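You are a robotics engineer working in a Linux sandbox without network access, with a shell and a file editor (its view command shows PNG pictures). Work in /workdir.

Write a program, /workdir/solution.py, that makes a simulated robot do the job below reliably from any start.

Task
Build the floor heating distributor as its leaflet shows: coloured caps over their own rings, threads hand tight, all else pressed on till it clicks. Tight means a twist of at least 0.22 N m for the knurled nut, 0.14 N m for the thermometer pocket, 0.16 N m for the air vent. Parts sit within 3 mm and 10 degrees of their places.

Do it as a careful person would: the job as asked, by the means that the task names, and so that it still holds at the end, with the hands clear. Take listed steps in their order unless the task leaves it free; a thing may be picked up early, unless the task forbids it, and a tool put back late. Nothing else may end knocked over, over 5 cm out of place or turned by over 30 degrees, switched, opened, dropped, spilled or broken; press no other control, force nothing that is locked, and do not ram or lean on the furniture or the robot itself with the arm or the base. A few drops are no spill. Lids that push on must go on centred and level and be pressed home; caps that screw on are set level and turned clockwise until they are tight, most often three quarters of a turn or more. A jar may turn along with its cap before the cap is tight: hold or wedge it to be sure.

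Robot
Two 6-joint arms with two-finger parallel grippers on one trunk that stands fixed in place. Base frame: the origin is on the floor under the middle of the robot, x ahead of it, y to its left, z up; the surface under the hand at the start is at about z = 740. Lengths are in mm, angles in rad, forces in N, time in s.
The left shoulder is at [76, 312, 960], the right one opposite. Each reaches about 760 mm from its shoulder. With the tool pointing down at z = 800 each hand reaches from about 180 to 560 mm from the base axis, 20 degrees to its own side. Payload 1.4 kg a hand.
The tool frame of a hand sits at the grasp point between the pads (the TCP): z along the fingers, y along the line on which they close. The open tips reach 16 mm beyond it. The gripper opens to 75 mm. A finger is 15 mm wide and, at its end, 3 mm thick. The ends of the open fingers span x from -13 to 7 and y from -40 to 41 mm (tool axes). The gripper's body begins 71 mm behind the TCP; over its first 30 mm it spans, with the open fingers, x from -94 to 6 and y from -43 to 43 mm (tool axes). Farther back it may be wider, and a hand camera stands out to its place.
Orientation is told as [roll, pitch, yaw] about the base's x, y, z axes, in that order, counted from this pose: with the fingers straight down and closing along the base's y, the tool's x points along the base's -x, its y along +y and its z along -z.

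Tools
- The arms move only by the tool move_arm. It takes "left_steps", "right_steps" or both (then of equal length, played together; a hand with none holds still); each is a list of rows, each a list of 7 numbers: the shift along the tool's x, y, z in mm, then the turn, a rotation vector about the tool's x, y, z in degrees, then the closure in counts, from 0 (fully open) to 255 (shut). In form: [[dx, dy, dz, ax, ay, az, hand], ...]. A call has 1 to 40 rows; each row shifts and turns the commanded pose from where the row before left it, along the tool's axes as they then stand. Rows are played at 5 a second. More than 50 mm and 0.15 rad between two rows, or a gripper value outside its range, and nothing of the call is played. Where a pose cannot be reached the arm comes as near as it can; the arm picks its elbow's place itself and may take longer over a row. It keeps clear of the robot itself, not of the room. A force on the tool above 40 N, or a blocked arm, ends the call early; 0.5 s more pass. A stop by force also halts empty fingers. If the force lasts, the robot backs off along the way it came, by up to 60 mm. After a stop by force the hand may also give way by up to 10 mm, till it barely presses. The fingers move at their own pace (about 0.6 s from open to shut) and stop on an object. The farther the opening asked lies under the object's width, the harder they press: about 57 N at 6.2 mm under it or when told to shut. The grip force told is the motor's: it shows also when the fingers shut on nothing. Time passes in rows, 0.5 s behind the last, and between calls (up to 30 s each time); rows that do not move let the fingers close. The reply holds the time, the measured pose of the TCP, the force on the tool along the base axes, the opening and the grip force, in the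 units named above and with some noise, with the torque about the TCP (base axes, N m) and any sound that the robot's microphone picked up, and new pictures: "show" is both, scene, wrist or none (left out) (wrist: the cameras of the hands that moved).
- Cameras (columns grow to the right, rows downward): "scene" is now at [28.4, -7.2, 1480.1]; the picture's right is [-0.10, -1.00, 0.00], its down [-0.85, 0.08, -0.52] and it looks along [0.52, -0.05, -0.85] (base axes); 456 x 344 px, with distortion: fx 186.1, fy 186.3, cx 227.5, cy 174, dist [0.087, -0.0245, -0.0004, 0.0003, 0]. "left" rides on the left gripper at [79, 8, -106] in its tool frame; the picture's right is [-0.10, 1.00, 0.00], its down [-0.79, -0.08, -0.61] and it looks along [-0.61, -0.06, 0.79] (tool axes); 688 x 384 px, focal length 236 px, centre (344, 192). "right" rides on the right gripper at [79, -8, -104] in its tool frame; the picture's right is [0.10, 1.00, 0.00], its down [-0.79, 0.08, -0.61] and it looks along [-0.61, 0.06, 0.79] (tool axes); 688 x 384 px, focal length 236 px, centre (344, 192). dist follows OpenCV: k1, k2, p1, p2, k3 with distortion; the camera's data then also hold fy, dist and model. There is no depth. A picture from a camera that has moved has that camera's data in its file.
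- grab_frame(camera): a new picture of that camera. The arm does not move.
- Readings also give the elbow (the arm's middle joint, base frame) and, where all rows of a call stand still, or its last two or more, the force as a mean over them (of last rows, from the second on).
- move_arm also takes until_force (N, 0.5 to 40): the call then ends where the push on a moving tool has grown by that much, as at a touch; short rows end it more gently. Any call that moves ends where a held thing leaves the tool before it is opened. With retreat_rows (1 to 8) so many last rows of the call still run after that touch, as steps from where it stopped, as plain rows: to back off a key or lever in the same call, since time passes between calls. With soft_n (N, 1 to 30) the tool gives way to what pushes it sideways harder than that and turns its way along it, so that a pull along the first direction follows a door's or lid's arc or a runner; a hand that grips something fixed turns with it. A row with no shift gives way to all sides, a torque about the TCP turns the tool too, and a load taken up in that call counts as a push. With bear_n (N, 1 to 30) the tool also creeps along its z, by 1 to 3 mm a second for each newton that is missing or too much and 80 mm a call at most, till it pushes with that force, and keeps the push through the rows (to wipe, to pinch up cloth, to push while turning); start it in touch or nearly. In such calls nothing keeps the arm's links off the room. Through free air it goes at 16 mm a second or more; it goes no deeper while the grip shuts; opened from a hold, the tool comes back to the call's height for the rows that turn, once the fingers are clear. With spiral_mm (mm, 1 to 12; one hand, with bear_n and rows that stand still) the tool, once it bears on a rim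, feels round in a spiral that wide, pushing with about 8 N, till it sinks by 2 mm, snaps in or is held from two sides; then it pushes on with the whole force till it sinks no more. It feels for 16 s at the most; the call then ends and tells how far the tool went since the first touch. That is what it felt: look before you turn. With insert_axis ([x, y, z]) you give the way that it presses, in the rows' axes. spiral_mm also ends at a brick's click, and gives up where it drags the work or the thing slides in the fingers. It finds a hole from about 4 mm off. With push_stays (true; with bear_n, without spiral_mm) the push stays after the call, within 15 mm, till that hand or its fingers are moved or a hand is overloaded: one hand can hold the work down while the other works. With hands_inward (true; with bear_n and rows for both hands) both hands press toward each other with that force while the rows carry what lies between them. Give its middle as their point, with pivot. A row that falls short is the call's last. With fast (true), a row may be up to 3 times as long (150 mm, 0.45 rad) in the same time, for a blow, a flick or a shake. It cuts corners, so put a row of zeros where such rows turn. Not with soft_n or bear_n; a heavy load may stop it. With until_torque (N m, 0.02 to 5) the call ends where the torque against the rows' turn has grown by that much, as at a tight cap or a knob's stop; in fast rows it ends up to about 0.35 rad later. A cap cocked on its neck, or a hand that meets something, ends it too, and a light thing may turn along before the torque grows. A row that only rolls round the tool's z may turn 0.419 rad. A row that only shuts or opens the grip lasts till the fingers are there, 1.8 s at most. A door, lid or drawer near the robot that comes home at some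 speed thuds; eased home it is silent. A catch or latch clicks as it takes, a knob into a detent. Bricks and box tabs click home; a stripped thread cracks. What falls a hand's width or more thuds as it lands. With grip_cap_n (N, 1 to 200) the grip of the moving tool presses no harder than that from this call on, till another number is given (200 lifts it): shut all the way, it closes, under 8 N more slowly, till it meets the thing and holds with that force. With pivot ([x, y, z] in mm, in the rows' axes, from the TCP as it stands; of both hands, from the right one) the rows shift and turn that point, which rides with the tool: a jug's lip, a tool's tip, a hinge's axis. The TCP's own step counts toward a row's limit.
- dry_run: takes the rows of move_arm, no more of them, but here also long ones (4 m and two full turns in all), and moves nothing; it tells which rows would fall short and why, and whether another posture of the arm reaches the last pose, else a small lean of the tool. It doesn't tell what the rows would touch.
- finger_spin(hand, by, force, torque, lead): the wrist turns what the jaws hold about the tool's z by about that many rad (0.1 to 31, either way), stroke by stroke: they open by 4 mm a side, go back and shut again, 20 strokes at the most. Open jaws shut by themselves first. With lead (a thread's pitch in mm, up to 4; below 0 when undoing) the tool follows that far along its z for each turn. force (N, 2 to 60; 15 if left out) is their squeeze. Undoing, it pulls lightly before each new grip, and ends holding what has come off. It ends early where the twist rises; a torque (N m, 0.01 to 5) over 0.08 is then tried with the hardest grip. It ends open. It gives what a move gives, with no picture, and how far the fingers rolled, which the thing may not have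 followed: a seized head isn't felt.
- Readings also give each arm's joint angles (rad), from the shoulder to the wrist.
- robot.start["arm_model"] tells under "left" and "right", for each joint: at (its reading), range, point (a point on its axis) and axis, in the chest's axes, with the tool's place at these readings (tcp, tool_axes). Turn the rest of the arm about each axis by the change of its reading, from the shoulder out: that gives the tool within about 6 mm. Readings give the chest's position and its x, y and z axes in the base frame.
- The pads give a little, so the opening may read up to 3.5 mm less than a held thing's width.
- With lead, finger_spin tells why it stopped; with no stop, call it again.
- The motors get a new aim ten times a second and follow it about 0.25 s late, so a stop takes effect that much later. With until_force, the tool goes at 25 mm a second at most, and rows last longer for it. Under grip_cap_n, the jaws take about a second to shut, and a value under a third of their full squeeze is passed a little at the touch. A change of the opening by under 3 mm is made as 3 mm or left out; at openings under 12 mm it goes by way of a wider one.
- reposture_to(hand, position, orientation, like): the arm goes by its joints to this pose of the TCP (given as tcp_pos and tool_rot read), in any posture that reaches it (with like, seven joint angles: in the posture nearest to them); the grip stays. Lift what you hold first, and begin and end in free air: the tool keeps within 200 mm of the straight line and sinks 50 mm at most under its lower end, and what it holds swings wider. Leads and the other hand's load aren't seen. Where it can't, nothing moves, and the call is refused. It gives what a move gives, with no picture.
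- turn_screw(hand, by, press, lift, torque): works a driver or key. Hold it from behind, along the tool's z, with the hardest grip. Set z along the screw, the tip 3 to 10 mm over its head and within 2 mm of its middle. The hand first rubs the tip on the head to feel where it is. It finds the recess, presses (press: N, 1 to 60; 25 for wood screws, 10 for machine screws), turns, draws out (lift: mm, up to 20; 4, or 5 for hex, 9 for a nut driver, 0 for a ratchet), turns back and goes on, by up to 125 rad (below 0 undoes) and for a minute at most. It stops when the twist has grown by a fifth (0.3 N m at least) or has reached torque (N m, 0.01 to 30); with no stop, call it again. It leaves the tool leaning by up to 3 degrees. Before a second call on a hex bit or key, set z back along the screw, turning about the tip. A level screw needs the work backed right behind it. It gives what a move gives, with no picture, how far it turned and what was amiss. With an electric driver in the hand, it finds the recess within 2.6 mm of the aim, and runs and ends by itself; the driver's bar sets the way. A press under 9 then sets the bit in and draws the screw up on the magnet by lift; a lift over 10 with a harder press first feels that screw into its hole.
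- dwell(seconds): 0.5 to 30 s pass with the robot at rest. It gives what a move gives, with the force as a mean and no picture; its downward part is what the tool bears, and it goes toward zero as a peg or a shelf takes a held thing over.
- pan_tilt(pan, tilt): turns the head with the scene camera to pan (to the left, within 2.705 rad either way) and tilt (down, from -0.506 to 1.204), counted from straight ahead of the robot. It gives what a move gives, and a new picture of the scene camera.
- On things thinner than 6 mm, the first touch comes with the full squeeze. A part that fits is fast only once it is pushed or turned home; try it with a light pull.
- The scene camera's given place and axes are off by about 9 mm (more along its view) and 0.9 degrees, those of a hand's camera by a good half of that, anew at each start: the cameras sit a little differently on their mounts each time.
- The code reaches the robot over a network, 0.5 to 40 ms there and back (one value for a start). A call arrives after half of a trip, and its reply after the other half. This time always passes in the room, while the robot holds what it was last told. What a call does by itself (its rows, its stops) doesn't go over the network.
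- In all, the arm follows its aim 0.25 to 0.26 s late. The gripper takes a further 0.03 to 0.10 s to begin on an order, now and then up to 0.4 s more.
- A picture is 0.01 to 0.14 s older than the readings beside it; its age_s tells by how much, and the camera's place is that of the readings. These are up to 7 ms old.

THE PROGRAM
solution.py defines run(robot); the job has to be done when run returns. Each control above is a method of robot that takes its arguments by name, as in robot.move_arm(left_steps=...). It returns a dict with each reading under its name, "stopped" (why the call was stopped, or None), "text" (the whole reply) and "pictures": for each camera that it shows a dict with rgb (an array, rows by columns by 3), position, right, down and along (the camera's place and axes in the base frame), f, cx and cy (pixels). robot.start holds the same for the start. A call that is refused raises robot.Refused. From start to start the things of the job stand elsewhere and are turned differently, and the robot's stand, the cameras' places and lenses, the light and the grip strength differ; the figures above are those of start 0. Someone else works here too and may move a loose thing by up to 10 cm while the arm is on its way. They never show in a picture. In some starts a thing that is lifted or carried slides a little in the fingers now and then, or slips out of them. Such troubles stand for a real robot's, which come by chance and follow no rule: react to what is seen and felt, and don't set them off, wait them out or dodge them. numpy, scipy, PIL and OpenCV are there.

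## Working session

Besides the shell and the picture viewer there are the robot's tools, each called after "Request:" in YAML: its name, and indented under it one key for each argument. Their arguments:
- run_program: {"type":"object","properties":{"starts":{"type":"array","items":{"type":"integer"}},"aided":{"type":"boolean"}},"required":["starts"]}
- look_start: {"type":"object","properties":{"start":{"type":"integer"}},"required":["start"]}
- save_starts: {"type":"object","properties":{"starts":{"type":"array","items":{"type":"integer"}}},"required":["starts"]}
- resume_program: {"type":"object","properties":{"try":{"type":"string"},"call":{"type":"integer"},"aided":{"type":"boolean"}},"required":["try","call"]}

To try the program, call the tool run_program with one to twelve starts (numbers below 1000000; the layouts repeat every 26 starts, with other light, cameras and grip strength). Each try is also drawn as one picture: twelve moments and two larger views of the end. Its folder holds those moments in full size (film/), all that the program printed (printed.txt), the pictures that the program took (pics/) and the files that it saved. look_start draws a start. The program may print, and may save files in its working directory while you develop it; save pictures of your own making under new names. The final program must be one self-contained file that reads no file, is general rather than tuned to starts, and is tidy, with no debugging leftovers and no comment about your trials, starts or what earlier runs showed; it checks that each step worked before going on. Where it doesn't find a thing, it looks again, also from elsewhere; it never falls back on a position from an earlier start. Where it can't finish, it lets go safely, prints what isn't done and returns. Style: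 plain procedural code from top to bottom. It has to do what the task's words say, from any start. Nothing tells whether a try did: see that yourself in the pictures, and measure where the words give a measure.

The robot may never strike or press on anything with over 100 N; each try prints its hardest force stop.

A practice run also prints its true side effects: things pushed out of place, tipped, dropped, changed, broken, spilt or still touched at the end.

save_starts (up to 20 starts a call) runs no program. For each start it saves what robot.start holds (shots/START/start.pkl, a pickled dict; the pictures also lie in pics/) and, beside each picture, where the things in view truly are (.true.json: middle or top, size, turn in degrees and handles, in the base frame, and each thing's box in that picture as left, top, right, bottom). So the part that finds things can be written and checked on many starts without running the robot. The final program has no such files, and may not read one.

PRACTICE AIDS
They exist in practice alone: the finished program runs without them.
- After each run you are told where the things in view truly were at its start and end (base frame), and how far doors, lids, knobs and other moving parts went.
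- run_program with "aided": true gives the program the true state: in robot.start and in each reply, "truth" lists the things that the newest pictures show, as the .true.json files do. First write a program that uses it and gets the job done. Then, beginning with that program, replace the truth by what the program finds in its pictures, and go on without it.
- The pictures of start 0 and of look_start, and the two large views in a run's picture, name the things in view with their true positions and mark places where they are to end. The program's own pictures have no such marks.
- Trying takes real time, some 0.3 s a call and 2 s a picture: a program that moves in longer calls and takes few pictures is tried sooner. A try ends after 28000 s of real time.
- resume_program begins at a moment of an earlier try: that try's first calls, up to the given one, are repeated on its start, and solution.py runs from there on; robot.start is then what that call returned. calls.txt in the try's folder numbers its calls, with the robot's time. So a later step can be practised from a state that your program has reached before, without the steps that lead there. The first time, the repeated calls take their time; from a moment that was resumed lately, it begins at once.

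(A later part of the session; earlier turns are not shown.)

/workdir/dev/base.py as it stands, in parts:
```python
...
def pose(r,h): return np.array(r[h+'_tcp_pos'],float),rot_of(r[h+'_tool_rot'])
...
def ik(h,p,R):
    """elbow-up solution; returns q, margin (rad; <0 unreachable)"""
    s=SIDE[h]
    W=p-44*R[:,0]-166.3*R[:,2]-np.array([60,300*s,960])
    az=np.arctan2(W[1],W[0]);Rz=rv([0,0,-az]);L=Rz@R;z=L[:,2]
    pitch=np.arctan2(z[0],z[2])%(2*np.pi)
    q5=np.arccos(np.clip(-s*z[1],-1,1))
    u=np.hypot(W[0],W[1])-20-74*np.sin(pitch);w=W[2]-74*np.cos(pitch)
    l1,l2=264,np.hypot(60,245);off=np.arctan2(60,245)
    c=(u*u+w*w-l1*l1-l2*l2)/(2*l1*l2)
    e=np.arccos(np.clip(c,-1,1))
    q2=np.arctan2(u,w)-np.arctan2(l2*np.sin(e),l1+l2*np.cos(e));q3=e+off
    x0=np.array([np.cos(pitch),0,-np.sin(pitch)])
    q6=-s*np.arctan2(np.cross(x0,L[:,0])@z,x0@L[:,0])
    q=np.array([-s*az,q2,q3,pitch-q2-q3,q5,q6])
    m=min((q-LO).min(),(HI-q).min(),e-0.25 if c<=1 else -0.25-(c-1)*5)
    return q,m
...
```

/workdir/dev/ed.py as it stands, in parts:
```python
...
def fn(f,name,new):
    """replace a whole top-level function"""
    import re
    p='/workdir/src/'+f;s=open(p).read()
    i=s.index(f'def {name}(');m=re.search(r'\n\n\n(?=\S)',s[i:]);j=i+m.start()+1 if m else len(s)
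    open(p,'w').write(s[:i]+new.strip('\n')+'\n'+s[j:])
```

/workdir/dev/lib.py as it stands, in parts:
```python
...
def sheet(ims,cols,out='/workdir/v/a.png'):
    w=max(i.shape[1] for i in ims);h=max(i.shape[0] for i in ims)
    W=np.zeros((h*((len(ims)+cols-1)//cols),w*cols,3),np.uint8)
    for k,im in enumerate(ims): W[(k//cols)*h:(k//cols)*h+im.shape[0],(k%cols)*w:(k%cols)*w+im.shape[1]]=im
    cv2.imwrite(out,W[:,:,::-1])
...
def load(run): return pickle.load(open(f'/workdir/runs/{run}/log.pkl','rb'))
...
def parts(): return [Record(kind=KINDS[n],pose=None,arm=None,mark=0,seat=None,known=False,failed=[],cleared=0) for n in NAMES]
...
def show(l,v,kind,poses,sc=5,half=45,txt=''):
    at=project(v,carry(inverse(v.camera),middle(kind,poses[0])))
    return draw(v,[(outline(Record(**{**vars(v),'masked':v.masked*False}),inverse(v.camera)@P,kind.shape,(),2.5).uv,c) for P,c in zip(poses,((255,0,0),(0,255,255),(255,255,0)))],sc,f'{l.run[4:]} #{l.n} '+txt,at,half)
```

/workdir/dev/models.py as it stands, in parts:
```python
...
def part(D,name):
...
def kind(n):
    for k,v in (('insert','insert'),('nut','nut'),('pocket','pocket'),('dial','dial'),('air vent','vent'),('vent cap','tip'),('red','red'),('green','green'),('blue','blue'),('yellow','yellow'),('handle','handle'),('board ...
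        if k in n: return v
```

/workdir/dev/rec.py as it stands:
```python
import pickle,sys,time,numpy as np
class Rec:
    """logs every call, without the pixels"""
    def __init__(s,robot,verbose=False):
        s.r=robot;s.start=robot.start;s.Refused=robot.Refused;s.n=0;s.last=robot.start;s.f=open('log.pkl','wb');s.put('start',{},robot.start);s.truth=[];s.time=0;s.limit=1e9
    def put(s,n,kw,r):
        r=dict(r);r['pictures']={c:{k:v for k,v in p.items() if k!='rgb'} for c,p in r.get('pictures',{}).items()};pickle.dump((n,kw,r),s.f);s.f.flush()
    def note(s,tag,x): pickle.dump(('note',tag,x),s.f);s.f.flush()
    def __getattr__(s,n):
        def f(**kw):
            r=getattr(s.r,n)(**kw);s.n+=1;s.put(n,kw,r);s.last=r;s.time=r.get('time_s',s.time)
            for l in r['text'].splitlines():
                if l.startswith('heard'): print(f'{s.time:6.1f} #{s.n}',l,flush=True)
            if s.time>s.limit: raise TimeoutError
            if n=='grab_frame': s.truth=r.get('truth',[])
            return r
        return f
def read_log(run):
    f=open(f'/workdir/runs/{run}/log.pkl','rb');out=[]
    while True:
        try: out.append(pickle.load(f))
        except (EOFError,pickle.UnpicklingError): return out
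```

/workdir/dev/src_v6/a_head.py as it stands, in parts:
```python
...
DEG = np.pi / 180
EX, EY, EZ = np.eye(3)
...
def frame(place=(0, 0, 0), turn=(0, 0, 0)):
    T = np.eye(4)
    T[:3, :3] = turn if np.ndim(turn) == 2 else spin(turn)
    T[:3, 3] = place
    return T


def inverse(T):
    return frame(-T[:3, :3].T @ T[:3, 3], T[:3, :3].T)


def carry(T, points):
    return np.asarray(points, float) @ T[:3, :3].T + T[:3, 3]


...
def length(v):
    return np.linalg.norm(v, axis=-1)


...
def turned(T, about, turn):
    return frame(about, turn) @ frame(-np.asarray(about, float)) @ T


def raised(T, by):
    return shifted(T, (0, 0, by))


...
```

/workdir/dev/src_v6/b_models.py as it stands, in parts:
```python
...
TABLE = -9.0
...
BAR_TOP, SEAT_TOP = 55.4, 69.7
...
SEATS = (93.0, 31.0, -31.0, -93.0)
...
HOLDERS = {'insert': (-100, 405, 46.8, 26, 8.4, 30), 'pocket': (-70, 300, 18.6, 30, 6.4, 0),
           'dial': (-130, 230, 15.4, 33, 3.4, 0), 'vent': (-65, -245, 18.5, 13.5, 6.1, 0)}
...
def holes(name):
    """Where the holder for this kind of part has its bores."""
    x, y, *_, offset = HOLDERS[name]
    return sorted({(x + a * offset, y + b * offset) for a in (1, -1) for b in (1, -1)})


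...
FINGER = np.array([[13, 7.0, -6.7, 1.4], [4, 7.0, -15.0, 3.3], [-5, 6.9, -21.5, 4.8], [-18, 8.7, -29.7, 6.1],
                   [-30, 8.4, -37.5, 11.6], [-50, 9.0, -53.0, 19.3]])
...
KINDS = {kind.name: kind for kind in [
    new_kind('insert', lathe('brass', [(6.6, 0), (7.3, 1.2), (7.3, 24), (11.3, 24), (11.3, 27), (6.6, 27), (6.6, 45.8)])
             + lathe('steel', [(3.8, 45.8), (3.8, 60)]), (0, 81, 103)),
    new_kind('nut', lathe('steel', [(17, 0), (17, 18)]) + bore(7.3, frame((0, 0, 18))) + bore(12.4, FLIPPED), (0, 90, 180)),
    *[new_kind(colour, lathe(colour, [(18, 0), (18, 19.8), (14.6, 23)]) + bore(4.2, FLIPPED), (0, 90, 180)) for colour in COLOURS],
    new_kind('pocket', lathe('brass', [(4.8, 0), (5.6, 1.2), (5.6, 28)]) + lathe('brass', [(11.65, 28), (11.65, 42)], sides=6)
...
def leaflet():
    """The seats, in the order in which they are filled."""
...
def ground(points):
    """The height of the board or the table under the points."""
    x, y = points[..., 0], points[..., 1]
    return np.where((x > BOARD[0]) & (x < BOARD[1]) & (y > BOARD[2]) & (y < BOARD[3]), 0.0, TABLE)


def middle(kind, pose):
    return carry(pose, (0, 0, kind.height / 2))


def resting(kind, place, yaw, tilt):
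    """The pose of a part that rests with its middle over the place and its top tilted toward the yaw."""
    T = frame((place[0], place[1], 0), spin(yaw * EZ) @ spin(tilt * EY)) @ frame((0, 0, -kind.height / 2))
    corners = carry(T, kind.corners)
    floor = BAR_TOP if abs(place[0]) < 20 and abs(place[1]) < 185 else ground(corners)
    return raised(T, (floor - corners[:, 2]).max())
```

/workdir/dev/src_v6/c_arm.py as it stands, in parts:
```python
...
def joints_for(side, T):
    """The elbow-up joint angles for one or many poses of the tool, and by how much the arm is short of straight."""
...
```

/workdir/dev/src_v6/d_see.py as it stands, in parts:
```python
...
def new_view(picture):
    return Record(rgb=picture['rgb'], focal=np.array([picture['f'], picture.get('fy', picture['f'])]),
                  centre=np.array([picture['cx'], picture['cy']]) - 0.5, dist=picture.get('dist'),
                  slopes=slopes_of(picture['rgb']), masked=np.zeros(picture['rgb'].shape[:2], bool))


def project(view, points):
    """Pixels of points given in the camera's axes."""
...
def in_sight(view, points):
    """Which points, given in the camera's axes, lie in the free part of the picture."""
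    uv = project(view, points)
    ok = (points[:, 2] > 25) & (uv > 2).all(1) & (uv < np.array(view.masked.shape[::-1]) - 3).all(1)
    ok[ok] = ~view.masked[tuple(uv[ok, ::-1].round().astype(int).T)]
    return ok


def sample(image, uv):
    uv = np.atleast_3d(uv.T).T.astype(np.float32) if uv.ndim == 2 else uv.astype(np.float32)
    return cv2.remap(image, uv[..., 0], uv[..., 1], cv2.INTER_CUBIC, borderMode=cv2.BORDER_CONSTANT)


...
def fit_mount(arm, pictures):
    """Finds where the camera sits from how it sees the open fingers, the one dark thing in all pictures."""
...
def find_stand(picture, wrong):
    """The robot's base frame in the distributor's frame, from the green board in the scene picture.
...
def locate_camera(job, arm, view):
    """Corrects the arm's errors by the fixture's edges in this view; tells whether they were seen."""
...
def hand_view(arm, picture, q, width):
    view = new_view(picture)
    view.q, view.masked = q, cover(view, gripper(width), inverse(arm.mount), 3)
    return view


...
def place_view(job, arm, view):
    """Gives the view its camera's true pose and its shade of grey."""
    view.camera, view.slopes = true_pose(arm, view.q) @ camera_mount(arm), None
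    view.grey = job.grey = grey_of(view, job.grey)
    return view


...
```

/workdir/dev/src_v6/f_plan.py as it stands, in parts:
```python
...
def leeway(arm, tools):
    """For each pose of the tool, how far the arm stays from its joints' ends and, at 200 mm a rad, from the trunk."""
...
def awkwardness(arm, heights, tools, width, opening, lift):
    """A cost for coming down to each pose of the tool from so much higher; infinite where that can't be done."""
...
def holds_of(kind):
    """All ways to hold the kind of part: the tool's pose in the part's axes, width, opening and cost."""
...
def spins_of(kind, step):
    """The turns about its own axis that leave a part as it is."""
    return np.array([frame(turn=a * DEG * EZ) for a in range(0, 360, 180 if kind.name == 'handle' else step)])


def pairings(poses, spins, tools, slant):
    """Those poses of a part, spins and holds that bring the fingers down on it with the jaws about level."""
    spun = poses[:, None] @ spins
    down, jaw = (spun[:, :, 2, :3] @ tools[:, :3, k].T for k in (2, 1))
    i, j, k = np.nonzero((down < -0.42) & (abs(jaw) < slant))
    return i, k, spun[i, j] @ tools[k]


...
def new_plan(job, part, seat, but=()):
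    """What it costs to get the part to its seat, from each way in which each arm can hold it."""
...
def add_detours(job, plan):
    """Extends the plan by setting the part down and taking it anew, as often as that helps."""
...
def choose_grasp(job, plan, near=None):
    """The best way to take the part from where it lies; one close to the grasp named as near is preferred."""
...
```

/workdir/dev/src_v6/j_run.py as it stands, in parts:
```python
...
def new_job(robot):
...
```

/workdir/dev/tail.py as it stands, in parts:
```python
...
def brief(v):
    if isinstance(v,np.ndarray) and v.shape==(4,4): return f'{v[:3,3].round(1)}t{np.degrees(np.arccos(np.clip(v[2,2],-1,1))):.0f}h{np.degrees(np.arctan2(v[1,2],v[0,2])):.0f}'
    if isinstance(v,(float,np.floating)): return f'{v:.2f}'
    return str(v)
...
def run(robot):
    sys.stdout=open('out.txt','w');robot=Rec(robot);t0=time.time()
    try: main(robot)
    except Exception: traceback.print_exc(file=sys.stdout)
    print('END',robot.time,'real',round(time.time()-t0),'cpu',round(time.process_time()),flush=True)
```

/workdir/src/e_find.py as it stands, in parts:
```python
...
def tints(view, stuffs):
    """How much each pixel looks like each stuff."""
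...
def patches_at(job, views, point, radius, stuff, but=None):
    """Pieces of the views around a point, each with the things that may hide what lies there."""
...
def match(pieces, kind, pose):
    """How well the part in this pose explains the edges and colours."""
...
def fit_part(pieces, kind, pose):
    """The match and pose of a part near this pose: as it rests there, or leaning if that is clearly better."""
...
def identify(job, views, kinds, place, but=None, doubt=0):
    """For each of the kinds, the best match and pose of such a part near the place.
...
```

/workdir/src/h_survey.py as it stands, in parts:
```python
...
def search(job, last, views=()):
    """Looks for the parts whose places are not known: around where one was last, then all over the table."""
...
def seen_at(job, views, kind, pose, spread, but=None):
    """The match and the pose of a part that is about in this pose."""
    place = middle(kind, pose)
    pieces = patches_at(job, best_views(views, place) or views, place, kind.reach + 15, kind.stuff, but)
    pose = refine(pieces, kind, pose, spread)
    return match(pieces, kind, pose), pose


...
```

```bash
cd /workdir/dev; cat > redo.py <<'EOF'
"""views of a final run, rebuilt from its pictures"""
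from lib import *
from PIL import Image
def rebuild(run,upto=10**9):
    cache=f'/tmp/redo_{run}.pkl'
    if os.path.exists(cache): return pickle.load(open(cache,'rb'))
    s=int(run.split('start')[1]);st=pickle.load(open(f'/workdir/shots/{s}/start.pkl','rb'))
    job=new_job(Record(start=st));given={}
    cam=lambda p: frame(p['position'],np.array([p['right'],p['down'],p['along']]).T)
    for arm in job.arms: given[arm.name]=inverse(arm.read)@cam(st['pictures'][arm.name])
    fs=sorted(glob.glob(f'/workdir/runs/{run}/pics/*.png'),key=lambda f:int(os.path.basename(f).split('_')[0]))
    out={};shots={'left':[],'right':[]};stand=None
    for f in fs:
        n,c=os.path.basename(f)[:-4].split('_');n=int(n)
        if n==0: continue
        p=json.load(open(f[:-3]+'json'));p['rgb']=np.array(Image.open(f).convert('RGB'))
        if c=='scene': stand=find_stand(p,None);continue
        arm=job.arms[c=='right'];T=cam(p)@inverse(given[c]);u,_,vt=np.linalg.svd(T[:3,:3]);T[:3,:3]=u@vt
        q=joints_for(arm.side,T)[0];shots[c].append((n,p,q))
        if len(shots[c])==7:
            arm.stand=stand;fit_mount(arm,[x[1] for x in shots[c]]);V=[hand_view(arm,p,q,75) for n,p,q in shots[c]]
            for k in (0,1,6,5,2,3,4): locate_camera(job,arm,V[k])
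            arm.local=np.eye(4)
            for (n,_,_),v in zip(shots[c],V): out[n]=place_view(job,arm,v);v.arm=c;v.width=75
        elif len(shots[c])>7:
            dark=cv2.GaussianBlur(np.log(p['rgb'].max(2)+np.float32(20)),(0,0),1);v=new_view(p);best=(-9,75)
            for w in range(8,76,1):
                z,near,far,thick=FINGER[1:5].T
                P=lambda d: project(v,carry(inverse(arm.mount),np.vstack([np.c_[near,s*(w/2+thick+d),z] for s in (1,-1)])))
                best=max(best,((sample(dark,P(1.5))-sample(dark,P(-1.5))).mean(),w))
            arm.local=np.eye(4);v=hand_view(arm,p,q,best[1]);v.located=locate_camera(job,arm,v);out[n]=place_view(job,arm,v);v.arm=c;v.width=best[1]
    pickle.dump((out,job.arms),open(cache,'wb'));return out,job.arms
if __name__=='__main__':
    V,arms=rebuild(sys.argv[1]);print(sys.argv[1],len(V),[a.agreed for a in arms],np.percentile([getattr(v,'fit',0) for v in V.values()],[10,50,90]))
EOF
nproc; free -g | head -2; for s in 1014 1016 1017; do OMP_NUM_THREADS=1 python3 redo.py 027_start$s & done; wait; grep -h "check_seat kind=\(dial\|insert\|handle\) mark=0.[0-3]" -A2 ../runs/02[0-5]_*/out.txt | cut -c1-170 | head -70
```

```text
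2
               total        used        free      shared  buff/cache   available
Mem:               3           0           3           0           0           3
027_start1017 212 [np.int64(82), np.int64(128)] [0.31 0.4  0.54]
027_start1014 183 [np.int64(72), np.int64(107)] [0.28 0.4  0.51]
027_start1016 233 [np.int64(167), np.int64(64)] [0.34 0.41 0.51]
1595.9 #759 check_seat kind=dial mark=0.39 off=[ 1.71 -0.37  1.11 -0.01 -0.03 -0.07] TRUE-EST=[-1.   0.   1.6] t1 y113.0
1595.9 #759 done kind=dial
1595.9 #759 grasp kind=tip arm=right cost=0.75 awkward=0.04 makeshift=False tool=[-138.2 -147.1   19.6]t144h10 width=16.60 pose=[-130.5 -145.7   -0. ]t0h29
--
1894.7 #996 check_seat kind=dial mark=0.10 off=[ 1.65 -0.61  7.81 -0.02 -0.02  0.03] TRUE-EST=[-1.   1.  20.6] t1 y-94.0
1899.7 #1000 check_seat kind=dial mark=0.09 off=[ 0.63  0.17  8.06 -0.01 -0.01  0.08] TRUE-EST=[-1.   1.  20.6] t1 y-94.0
dial: the part is not in its seat.
1899.7 #1000 trouble text=the part is not in its seat
--
1778.7 #947 check_seat kind=dial mark=0.35 off=[ 1.08 -0.98  1.74 -0.02 -0.02 -0.  ] TRUE-EST=[1.  0.  1.6] t1 y4.0
1778.7 #947 done kind=dial
1778.7 #947 grasp kind=tip arm=right cost=0.92 awkward=0.08 makeshift=False tool=[-231.9  -92.6   10. ]t138h15 width=16.60 pose=[-223.4  -90.3   -8.8]t0h132
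--
1565.4 #771 check_seat kind=dial mark=0.30 off=[ 1.16 -0.02  1.51  0.01 -0.02  0.08] TRUE-EST=[50.   0.   1.6] t1 y89.0
1571.4 #775 check_seat kind=dial mark=0.52 off=[ 0.65  0.32  0.5   0.02 -0.01  0.03] TRUE-EST=[50.   0.   1.6] t1 y89.0
1571.4 #775 done kind=dial
--
 241.3 #167 check_seat kind=insert mark=0.28 off=[-1.55  1.01 -2.01 -0.02 -0.   -0.08] TRUE-EST=[ 0.  62.   0.3] t0 y93.0
 248.9 #168 travel arm=left goal=[-338.1  536.8  229.9]t176h-136 miss=[  2.67   0.42 -13.93  -0.02   0.03  -0.  ] rows=30 legs=1
 257.1 #173 check_seat kind=insert mark=0.27 off=[-0.48 -0.22 -2.41  0.01 -0.01  0.04] TRUE-EST=[ 0.  62.   0.3] t0 y93.0
insert: the part is not in its seat.
 257.1 #173 trouble text=the part is not in its seat
--
1669.9 #875 check_seat kind=handle mark=0.16 off=[-3.21  1.57  4.49  0.01  0.04 -0.01]
1674.8 #879 check_seat kind=handle mark=0.20 off=[ 1.35 -1.14 -4.29  0.    0.02 -0.02]
handle: the part is not in its seat.
1674.8 #879 trouble text=the part is not in its seat
--
1644.6 #839 check_seat kind=dial mark=0.31 off=[ 1.59  0.09  1.44  0.01 -0.03 -0.21] TRUE-EST=[-1.   0.   1.6] t0 y17.0
1651.5 #843 check_seat kind=dial mark=0.55 off=[-0.03  0.45  1.34  0.02 -0.01 -0.17] TRUE-EST=[-1.   0.   1.6] t0 y17.0
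1651.5 #843 done kind=dial
--
1857.0 #977 check_seat kind=dial mark=0.30 off=[ 0.9  -0.46  1.5  -0.01 -0.   -0.12] TRUE-EST=[-1.   0.   1.6] t1 y110.0
1860.6 #979 check_seat kind=dial mark=0.33 off=[ 0.51 -0.45  1.48 -0.   -0.01 -0.03] TRUE-EST=[-1.   0.   1.6] t1 y110.0
1860.6 #979 done kind=dial
1860.6 #979 grasp kind=tip arm=right cost=0.97 awkward=0.06 makeshift=False tool=[-258.4 -123.7   10.2]t138h19 width=16.60 pose=[-250.  -120.9   -8.5]t0h130
--
1819.6 #987 check_seat kind=dial mark=0.32 off=[-1.43  0.38 -1.16  0.05  0.08  0.2 ] TRUE-EST=[-1.   0.   1.6] t1 y7.0
1822.4 #989 check_seat kind=dial mark=0.34 off=[ 0.17 -0.55  1.26  0.   -0.01  0.07] TRUE-EST=[-1.   0.   1.6] t1 y7.0
1822.4 #989 done kind=dial
1822.4 #989 grasp kind=tip arm=right cost=0.91 awkward=0.08 makeshift=False tool=[-232.   -92.5   10. ]t138h14 width=16.60 pose=[-223.5  -90.4   -8.7]t0h116
```

```bash
cd /workdir/dev; cat > q1.py <<'EOF'
from redo import *
def mkjob(k,upto):
    job=Record(parts=parts(),seats=leaflet())
    for p,s in zip(job.parts[:upto],job.seats): p.pose=s.pose
    return job
def brass(view,y,z=SEAT_TOP,r=10):
    eye=view.camera[:3,3];a=np.arctan2(eye[1]-y,eye[0])+np.linspace(-1,1,9)
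    P=np.c_[r*np.cos(a),y+r*np.sin(a),np.full(9,z)];P=carry(inverse(view.camera),P);P=P[in_sight(view,P)]
    return sample(tints(view,['brass'])['brass'],project(view,P)).mean() if len(P)>4 else np.nan
if __name__=='__main__':
  ims=[]
  for run,k,ns in (('027_start1014',6,(493,495,497,564,566,571,573,575)),('027_start1016',5,(306,309,362,364,366,370,372,374))):
    V,arms=rebuild(run);job=mkjob(k,k);seat=job.seats[k]
    for n in ns:
        v=V[n];fits=[seen_at(job,[v],seat.kind,raised(seat.pose,by),(1,1,2,.02,.02,.3)) for by in (0,4.5)]
        emp=[seen_at(job,[v],seat.kind,raised(job.seats[k+1].pose,by),(1,1,2,.02,.02,.3))[0] for by in (0,4.5)]
        print(run,n,'fit %.2f'%v.fit,[(round(float(m),2),round(float(P[2,3]-60),1)) for m,P in fits],'empty',np.round(emp,2),'brass',np.round([brass(v,y) for y in SEATS],2))
        ims.append(show(Record(run=run,n=n),v,seat.kind,[max(fits,key=lambda f:f[0])[1]],4,40))
  sheet(ims,4)
EOF
python3 q1.py
```

```text
027_start1014 493 fit 0.29 [(0.18, 3.1), (0.34, 4.5)] empty [0.12 0.06] brass [0. 0. 0. 1.]
027_start1014 495 fit 0.28 [(0.17, -0.3), (0.33, 4.2)] empty [0.1  0.15] brass [0. 0. 0. 1.]
027_start1014 497 fit 0.34 [(0.34, 4.1), (0.32, 4.4)] empty [-0.1   0.08] brass [0. 0. 0. 1.]
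027_start1014 564 fit 0.29 [(0.31, -0.6), (0.12, 3.3)] empty [0.2  0.15] brass [0. 0. 0. 1.]
027_start1014 566 fit 0.33 [(0.27, 0.0), (0.26, 0.3)] empty [0.03 0.07] brass [0. 0. 0. 1.]
027_start1014 571 fit 0.31 [(0.5, -0.2), (0.49, 0.0)] empty [0.05 0.06] brass [nan  0.  0.  1.]
027_start1014 573 fit 0.38 [(0.2, -0.1), (0.2, 0.1)] empty [0.01 0.02] brass [ 0. nan  0. nan]
027_start1014 575 fit 0.34 [(0.29, -0.2), (0.28, -0.0)] empty [0.09 0.11] brass [nan  0.  0. nan]
027_start1016 306 fit 0.35 [(0.57, 4.3), (0.57, 4.4)] empty [0.1  0.09] brass [ 0.  0.  1. nan]
027_start1016 309 fit 0.38 [(0.4, 4.0), (0.41, 4.3)] empty [0.06 0.01] brass [-0.    0.01  1.    1.  ]
027_start1016 362 fit 0.38 [(0.31, -0.1), (0.31, 0.2)] empty [0.02 0.06] brass [-0.    0.01  1.    1.  ]
027_start1016 364 fit 0.40 [(0.29, -0.5), (0.28, 0.5)] empty [0. 0.] brass [0. 0. 1. 1.]
027_start1016 366 fit 0.40 [(0.32, -0.4), (0.31, 0.2)] empty [0.03 0.  ] brass [0.   0.09 1.   1.  ]
027_start1016 370 fit 0.37 [(0.36, -0.2), (0.35, 0.3)] empty [0.01 0.02] brass [0.   0.01 1.    nan]
027_start1016 372 fit 0.40 [(0.34, -0.2), (0.35, 0.1)] empty [0.05 0.01] brass [nan  0. nan  1.]
027_start1016 374 fit 0.34 [(0.4, 0.0), (0.41, 0.3)] empty [0.01 0.08] brass [0.   0.01 1.   1.  ]
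```

View /workdir/v/a.png

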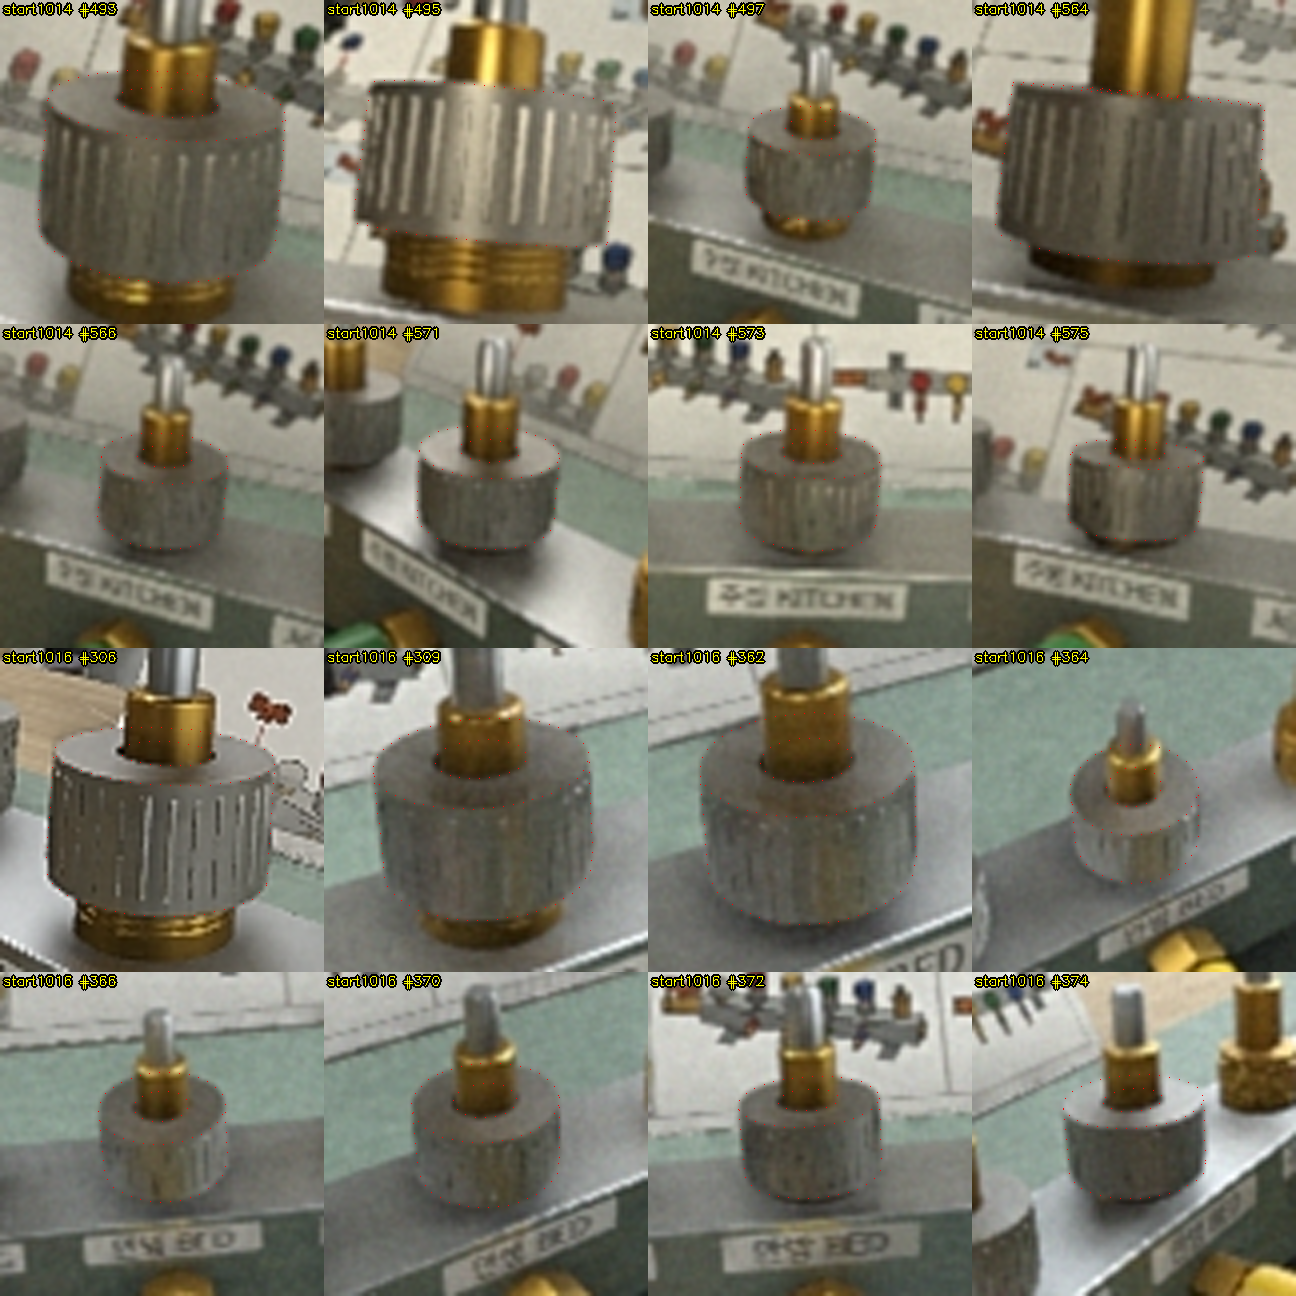

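```bash
cd /workdir/dev; sed -n '/^def resting/,$p' ../src/b_models.py; cat > /tmp/e.py <<'EOF'
from ed import *
fn('e_find.py','rest_poses','''
def rest_poses(kind, place):
    """The poses in which a part of this kind may lie about the place: level, tipped over the board's edge, or in a holder."""
    level = []
    for tilt in kind.rests:
        period = 360 if 0 < tilt < 180 else {'pocket': 60, 'handle': 180}.get(kind.name, 1)
        level += [resting(kind, place, yaw * DEG, tilt * DEG) for yaw in range(0, period, 15)]
    poses, lean = list(level), min(24 * DEG, -TABLE / kind.reach)
    for away in (EX, -EX, EY, -EY):
        if ground(place - 22 * away) > ground(place + 22 * away):
            poses += [grounded(kind, turned(pose, middle(kind, pose), lean * np.cross(EZ, away))) for pose in level]
    if kind.name in HOLDERS:
        poses += [frame((*hole, 2.5)) for name in HOLDERS for hole in holes(name) if length(hole - place[:2]) < 25]
    return poses
''')
EOF
cat > q2.py <<'EOF'
from redo import *
from q1 import mkjob
run='027_start1017';V,arms=rebuild(run);job=mkjob(0,14);job.seats[13].pose
for p,s in zip(job.parts,job.seats): p.pose=s.pose if s.kind.name not in('dial','tip','handle') else None
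k=KINDS['dial'];ims=[];place=np.array([-168,129,20.])
for ns in ([959],[961],[965,967,969],[973,975],[977,979],[982,984],[1031,1033,1036]):
    vs=[V[n] for n in ns]
    r=identify(job,vs,[k],place);print(ns,[(round(m,2),brief(P),middle(k,P)) for m,P,_ in r])
    T=resting(k,place,np.pi,198*DEG);m,P=fit_part(patches_at(job,vs,place,52,'steel'),k,T);print('   from lean',round(m,2),brief(P),middle(k,P))
    ims.append(show(Record(run=run,n=ns[0]),vs[0],k,[P]+[x[1] for x in r],4,45))
sheet(ims,4)
EOF
python3 q2.py
```

```text
def resting(kind, place, yaw, tilt):
    """The pose of a part that rests with its middle over the place and its top tilted toward the yaw."""
    T = frame((place[0], place[1], 0), spin(yaw * EZ) @ spin(tilt * EY)) @ frame((0, 0, -kind.height / 2))
    corners = carry(T, kind.corners)
    floor = BAR_TOP if abs(place[0]) < 20 and abs(place[1]) < 185 else ground(corners)
    return raised(T, (floor - corners[:, 2]).max())
[959] [(np.float64(0.32), '[-137.6  119.2    2.4]t60h160', array([-155.53,  125.77,   13.44]))]
   from lean 0.42 [-177.2  128.1   39.3]t153h1 [-167.18  128.32   19.74]
[961] [(np.float64(0.15), '[-180.9  158.6   20.5]t90h-70', array([-173.47,  137.88,   20.51]))]
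   from lean 0.55 [-178.3  128.6   39. ]t153h-0 [-168.28  128.47   19.44]
[965, 967, 969] [(np.float64(0.39), '[-152.7  102.6    2.1]t61h121', array([-162.42,  119.08,   12.87]))]
   from lean 0.48 [-179.3  128.8   40.1]t152h0 [-169.01  128.81   20.66]
[973, 975] [(np.float64(0.32), '[-150.9  155.2    2.4]t60h-124', array([-161.58,  139.35,   13.33]))]
   from lean 0.43 [-179.2  129.5   40.2]t152h-1 [-168.92  129.42   20.76]
[977, 979] [(np.float64(0.46), '[-134.7  152.    11.4]t90h-139', array([-151.43,  137.66,   11.19]))]
   from lean 0.52 [-178.8  129.8   40.2]t152h-2 [-168.67  129.44   20.73]
[982, 984] [(np.float64(0.33), '[-150.9  102.8    2.3]t60h123', array([-161.31,  118.87,   13.25]))]
   from lean 0.37 [-176.8  128.    40. ]t156h1 [-167.76  128.14   19.92]
[1031, 1033, 1036] [(np.float64(0.44), '[-179.   128.8   40. ]t152h-0', array([-168.81,  128.72,   20.44]))]
   from lean 0.47 [-179.1  128.8   39.9]t152h-0 [-168.83  128.73   20.47]
```

View /workdir/v/a.png

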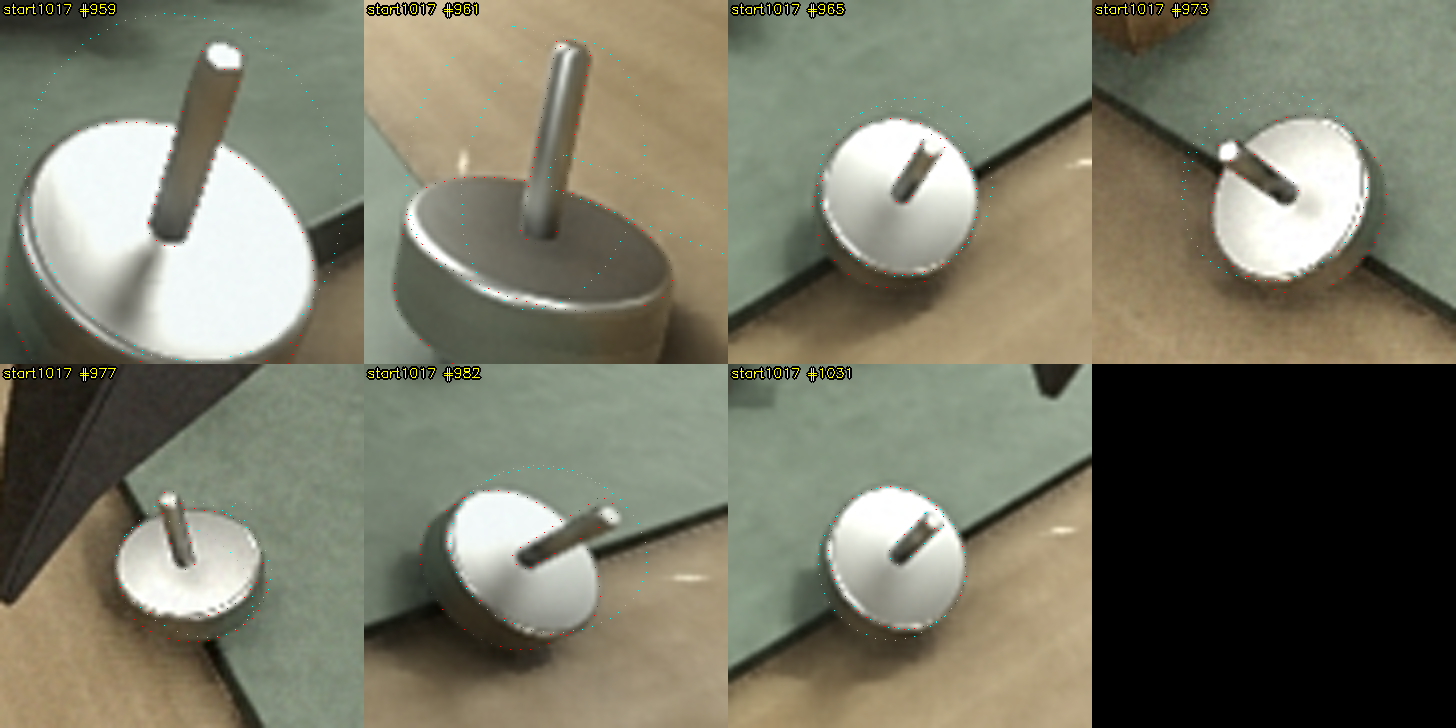

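```bash
cd /workdir/dev; cat > q3.py <<'EOF'
from redo import *
from q1 import mkjob
run='027_start1017';V,arms=rebuild(run);job=mkjob(0,14);job.arms=arms
for a in arms: a.local=np.eye(4)
for p,s in zip(job.parts,job.seats):
    p.pose=s.pose if s.kind.name not in('dial','tip','handle') else None
    s.done=p.pose is not None;p.seat=s if s.done else None
k=KINDS['dial'];part=job.parts[14];seat=job.seats[14];print(part.kind.name,seat.kind.name)
part.pose=fit_part(patches_at(job,[V[n] for n in (1031,1033,1036)],np.array([-168,129,20.]),52,'steel'),k,resting(k,(-168,129),np.pi,198*DEG))[1]
plan=new_plan(job,part,seat);print(choose_grasp(job,plan).cost);add_detours(job,plan);g=choose_grasp(job,plan);print(g.cost, getattr(g,'arm',Record(name='')).name,brief(getattr(g,'tool',0)),getattr(g,'width',0))
holds=holds_of(k);_,j,tools=pairings(part.pose[None],spins_of(k,5),holds.tool,0.55)
for arm,held in zip(arms,plan.held):
    aw=awkwardness(arm,plan.heights,tools,holds.width[j],holds.opening[j],40)
    for gr in range(4):
        m=holds.grip[j]==gr;print(arm.name,gr,m.sum(),'reachable',(leeway(arm,tools[m])>0).sum(),'free',(aw[m]<np.inf).sum(),'useful',((aw+held[j])[m]<np.inf).sum())
EOF
python3 q3.py; python3 - <<'EOF'
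import re,glob,collections,numpy as np
D=collections.defaultdict(list);F=collections.defaultdict(list)
for f in glob.glob('/workdir/runs/02[0-5]_*/out.txt'):
    for l in open(f):
        m=re.search(r'see_again kind=(\w+) own=([-\d.]+) mark=([-\d.]+).*TRUE-EST=\[([^\]]*)\]',l)
        if m:
            e=np.array(m[4].split(),float);D[m[1],np.linalg.norm(e)<6].append(float(m[3]))
        m=re.match(r'    (\w+) .* ([\d.]+)$',l)
        if m: F[m[1]].append(float(m[2]))
for k in sorted(D): print('see_again',k,len(D[k]),np.percentile(D[k],[0,2,10,50,100]).round(2))
for k in sorted(F): print('found',k,len(F[k]),np.percentile(F[k],[0,2,10,50,100]).round(2))
EOF
```

```text
dial dial
inf
3.2641086223743816 right [-171.8  124.2   31.8]t145h85 5.4
left 0 1636 reachable 598 free 11 useful 0
left 1 1636 reachable 598 free 141 useful 75
left 2 1444 reachable 589 free 486 useful 486
left 3 1486 reachable 599 free 493 useful 493
right 0 1636 reachable 561 free 10 useful 0
right 1 1636 reachable 561 free 139 useful 67
right 2 1444 reachable 563 free 484 useful 484
right 3 1486 reachable 568 free 493 useful 493
see_again ('blue', np.False_) 2 [0.96 0.96 0.96 0.98 0.99]
see_again ('blue', np.True_) 32 [0.85 0.89 0.93 0.97 1.02]
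see_again ('dial', np.False_) 5 [0.05 0.09 0.24 0.56 0.61]
see_again ('dial', np.True_) 39 [0.37 0.38 0.48 0.6  0.72]
see_again ('green', np.False_) 2 [0.93 0.93 0.93 0.94 0.94]
see_again ('green', np.True_) 32 [0.77 0.8  0.87 0.93 1.  ]
see_again ('handle', np.False_) 1 [0.01 0.01 0.01 0.01 0.01]
see_again ('handle', np.True_) 32 [0.64 0.65 0.73 0.86 1.  ]
see_again ('insert', np.False_) 8 [0.59 0.62 0.72 0.84 0.88]
see_again ('insert', np.True_) 185 [0.52 0.61 0.68 0.82 0.92]
see_again ('nut', np.False_) 14 [-0.13 -0.13 -0.12  0.62  0.87]
see_again ('nut', np.True_) 183 [0.33 0.49 0.62 0.8  1.02]
see_again ('pocket', np.False_) 2 [0.73 0.73 0.74 0.8  0.86]
see_again ('pocket', np.True_) 97 [0.55 0.61 0.68 0.84 1.14]
see_again ('red', np.False_) 3 [0.01 0.05 0.21 1.   1.01]
see_again ('red', np.True_) 34 [0.92 0.93 0.94 0.98 1.04]
see_again ('tip', np.False_) 6 [0.94 0.94 0.96 1.04 1.07]
see_again ('tip', np.True_) 112 [0.64 0.71 0.81 0.99 1.19]
see_again ('vent', np.False_) 2 [0.71 0.71 0.72 0.78 0.85]
see_again ('vent', np.True_) 54 [0.58 0.67 0.7  0.78 0.91]
see_again ('yellow', np.False_) 4 [0.05 0.06 0.08 0.57 1.03]
see_again ('yellow', np.True_) 34 [0.66 0.81 0.9  0.94 1.06]
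found blue 34 [0.78 0.85 0.9  0.97 1.03]
found dial 34 [0.44 0.45 0.49 0.61 0.78]
found green 34 [0.77 0.81 0.91 0.95 0.99]
found handle 34 [0.   0.28 0.55 0.74 0.91]
found insert 136 [0.5  0.55 0.61 0.7  0.84]
found nut 136 [0.63 0.65 0.7  0.81 0.98]
found pocket 34 [0.   0.31 0.49 0.67 0.95]
found red 34 [0.87 0.9  0.92 0.98 1.05]
found tip 34 [0.64 0.66 0.74 0.94 1.08]
found vent 34 [0.61 0.64 0.68 0.78 0.9 ]
found yellow 34 [0.81 0.86 0.89 0.96 1.04]
```

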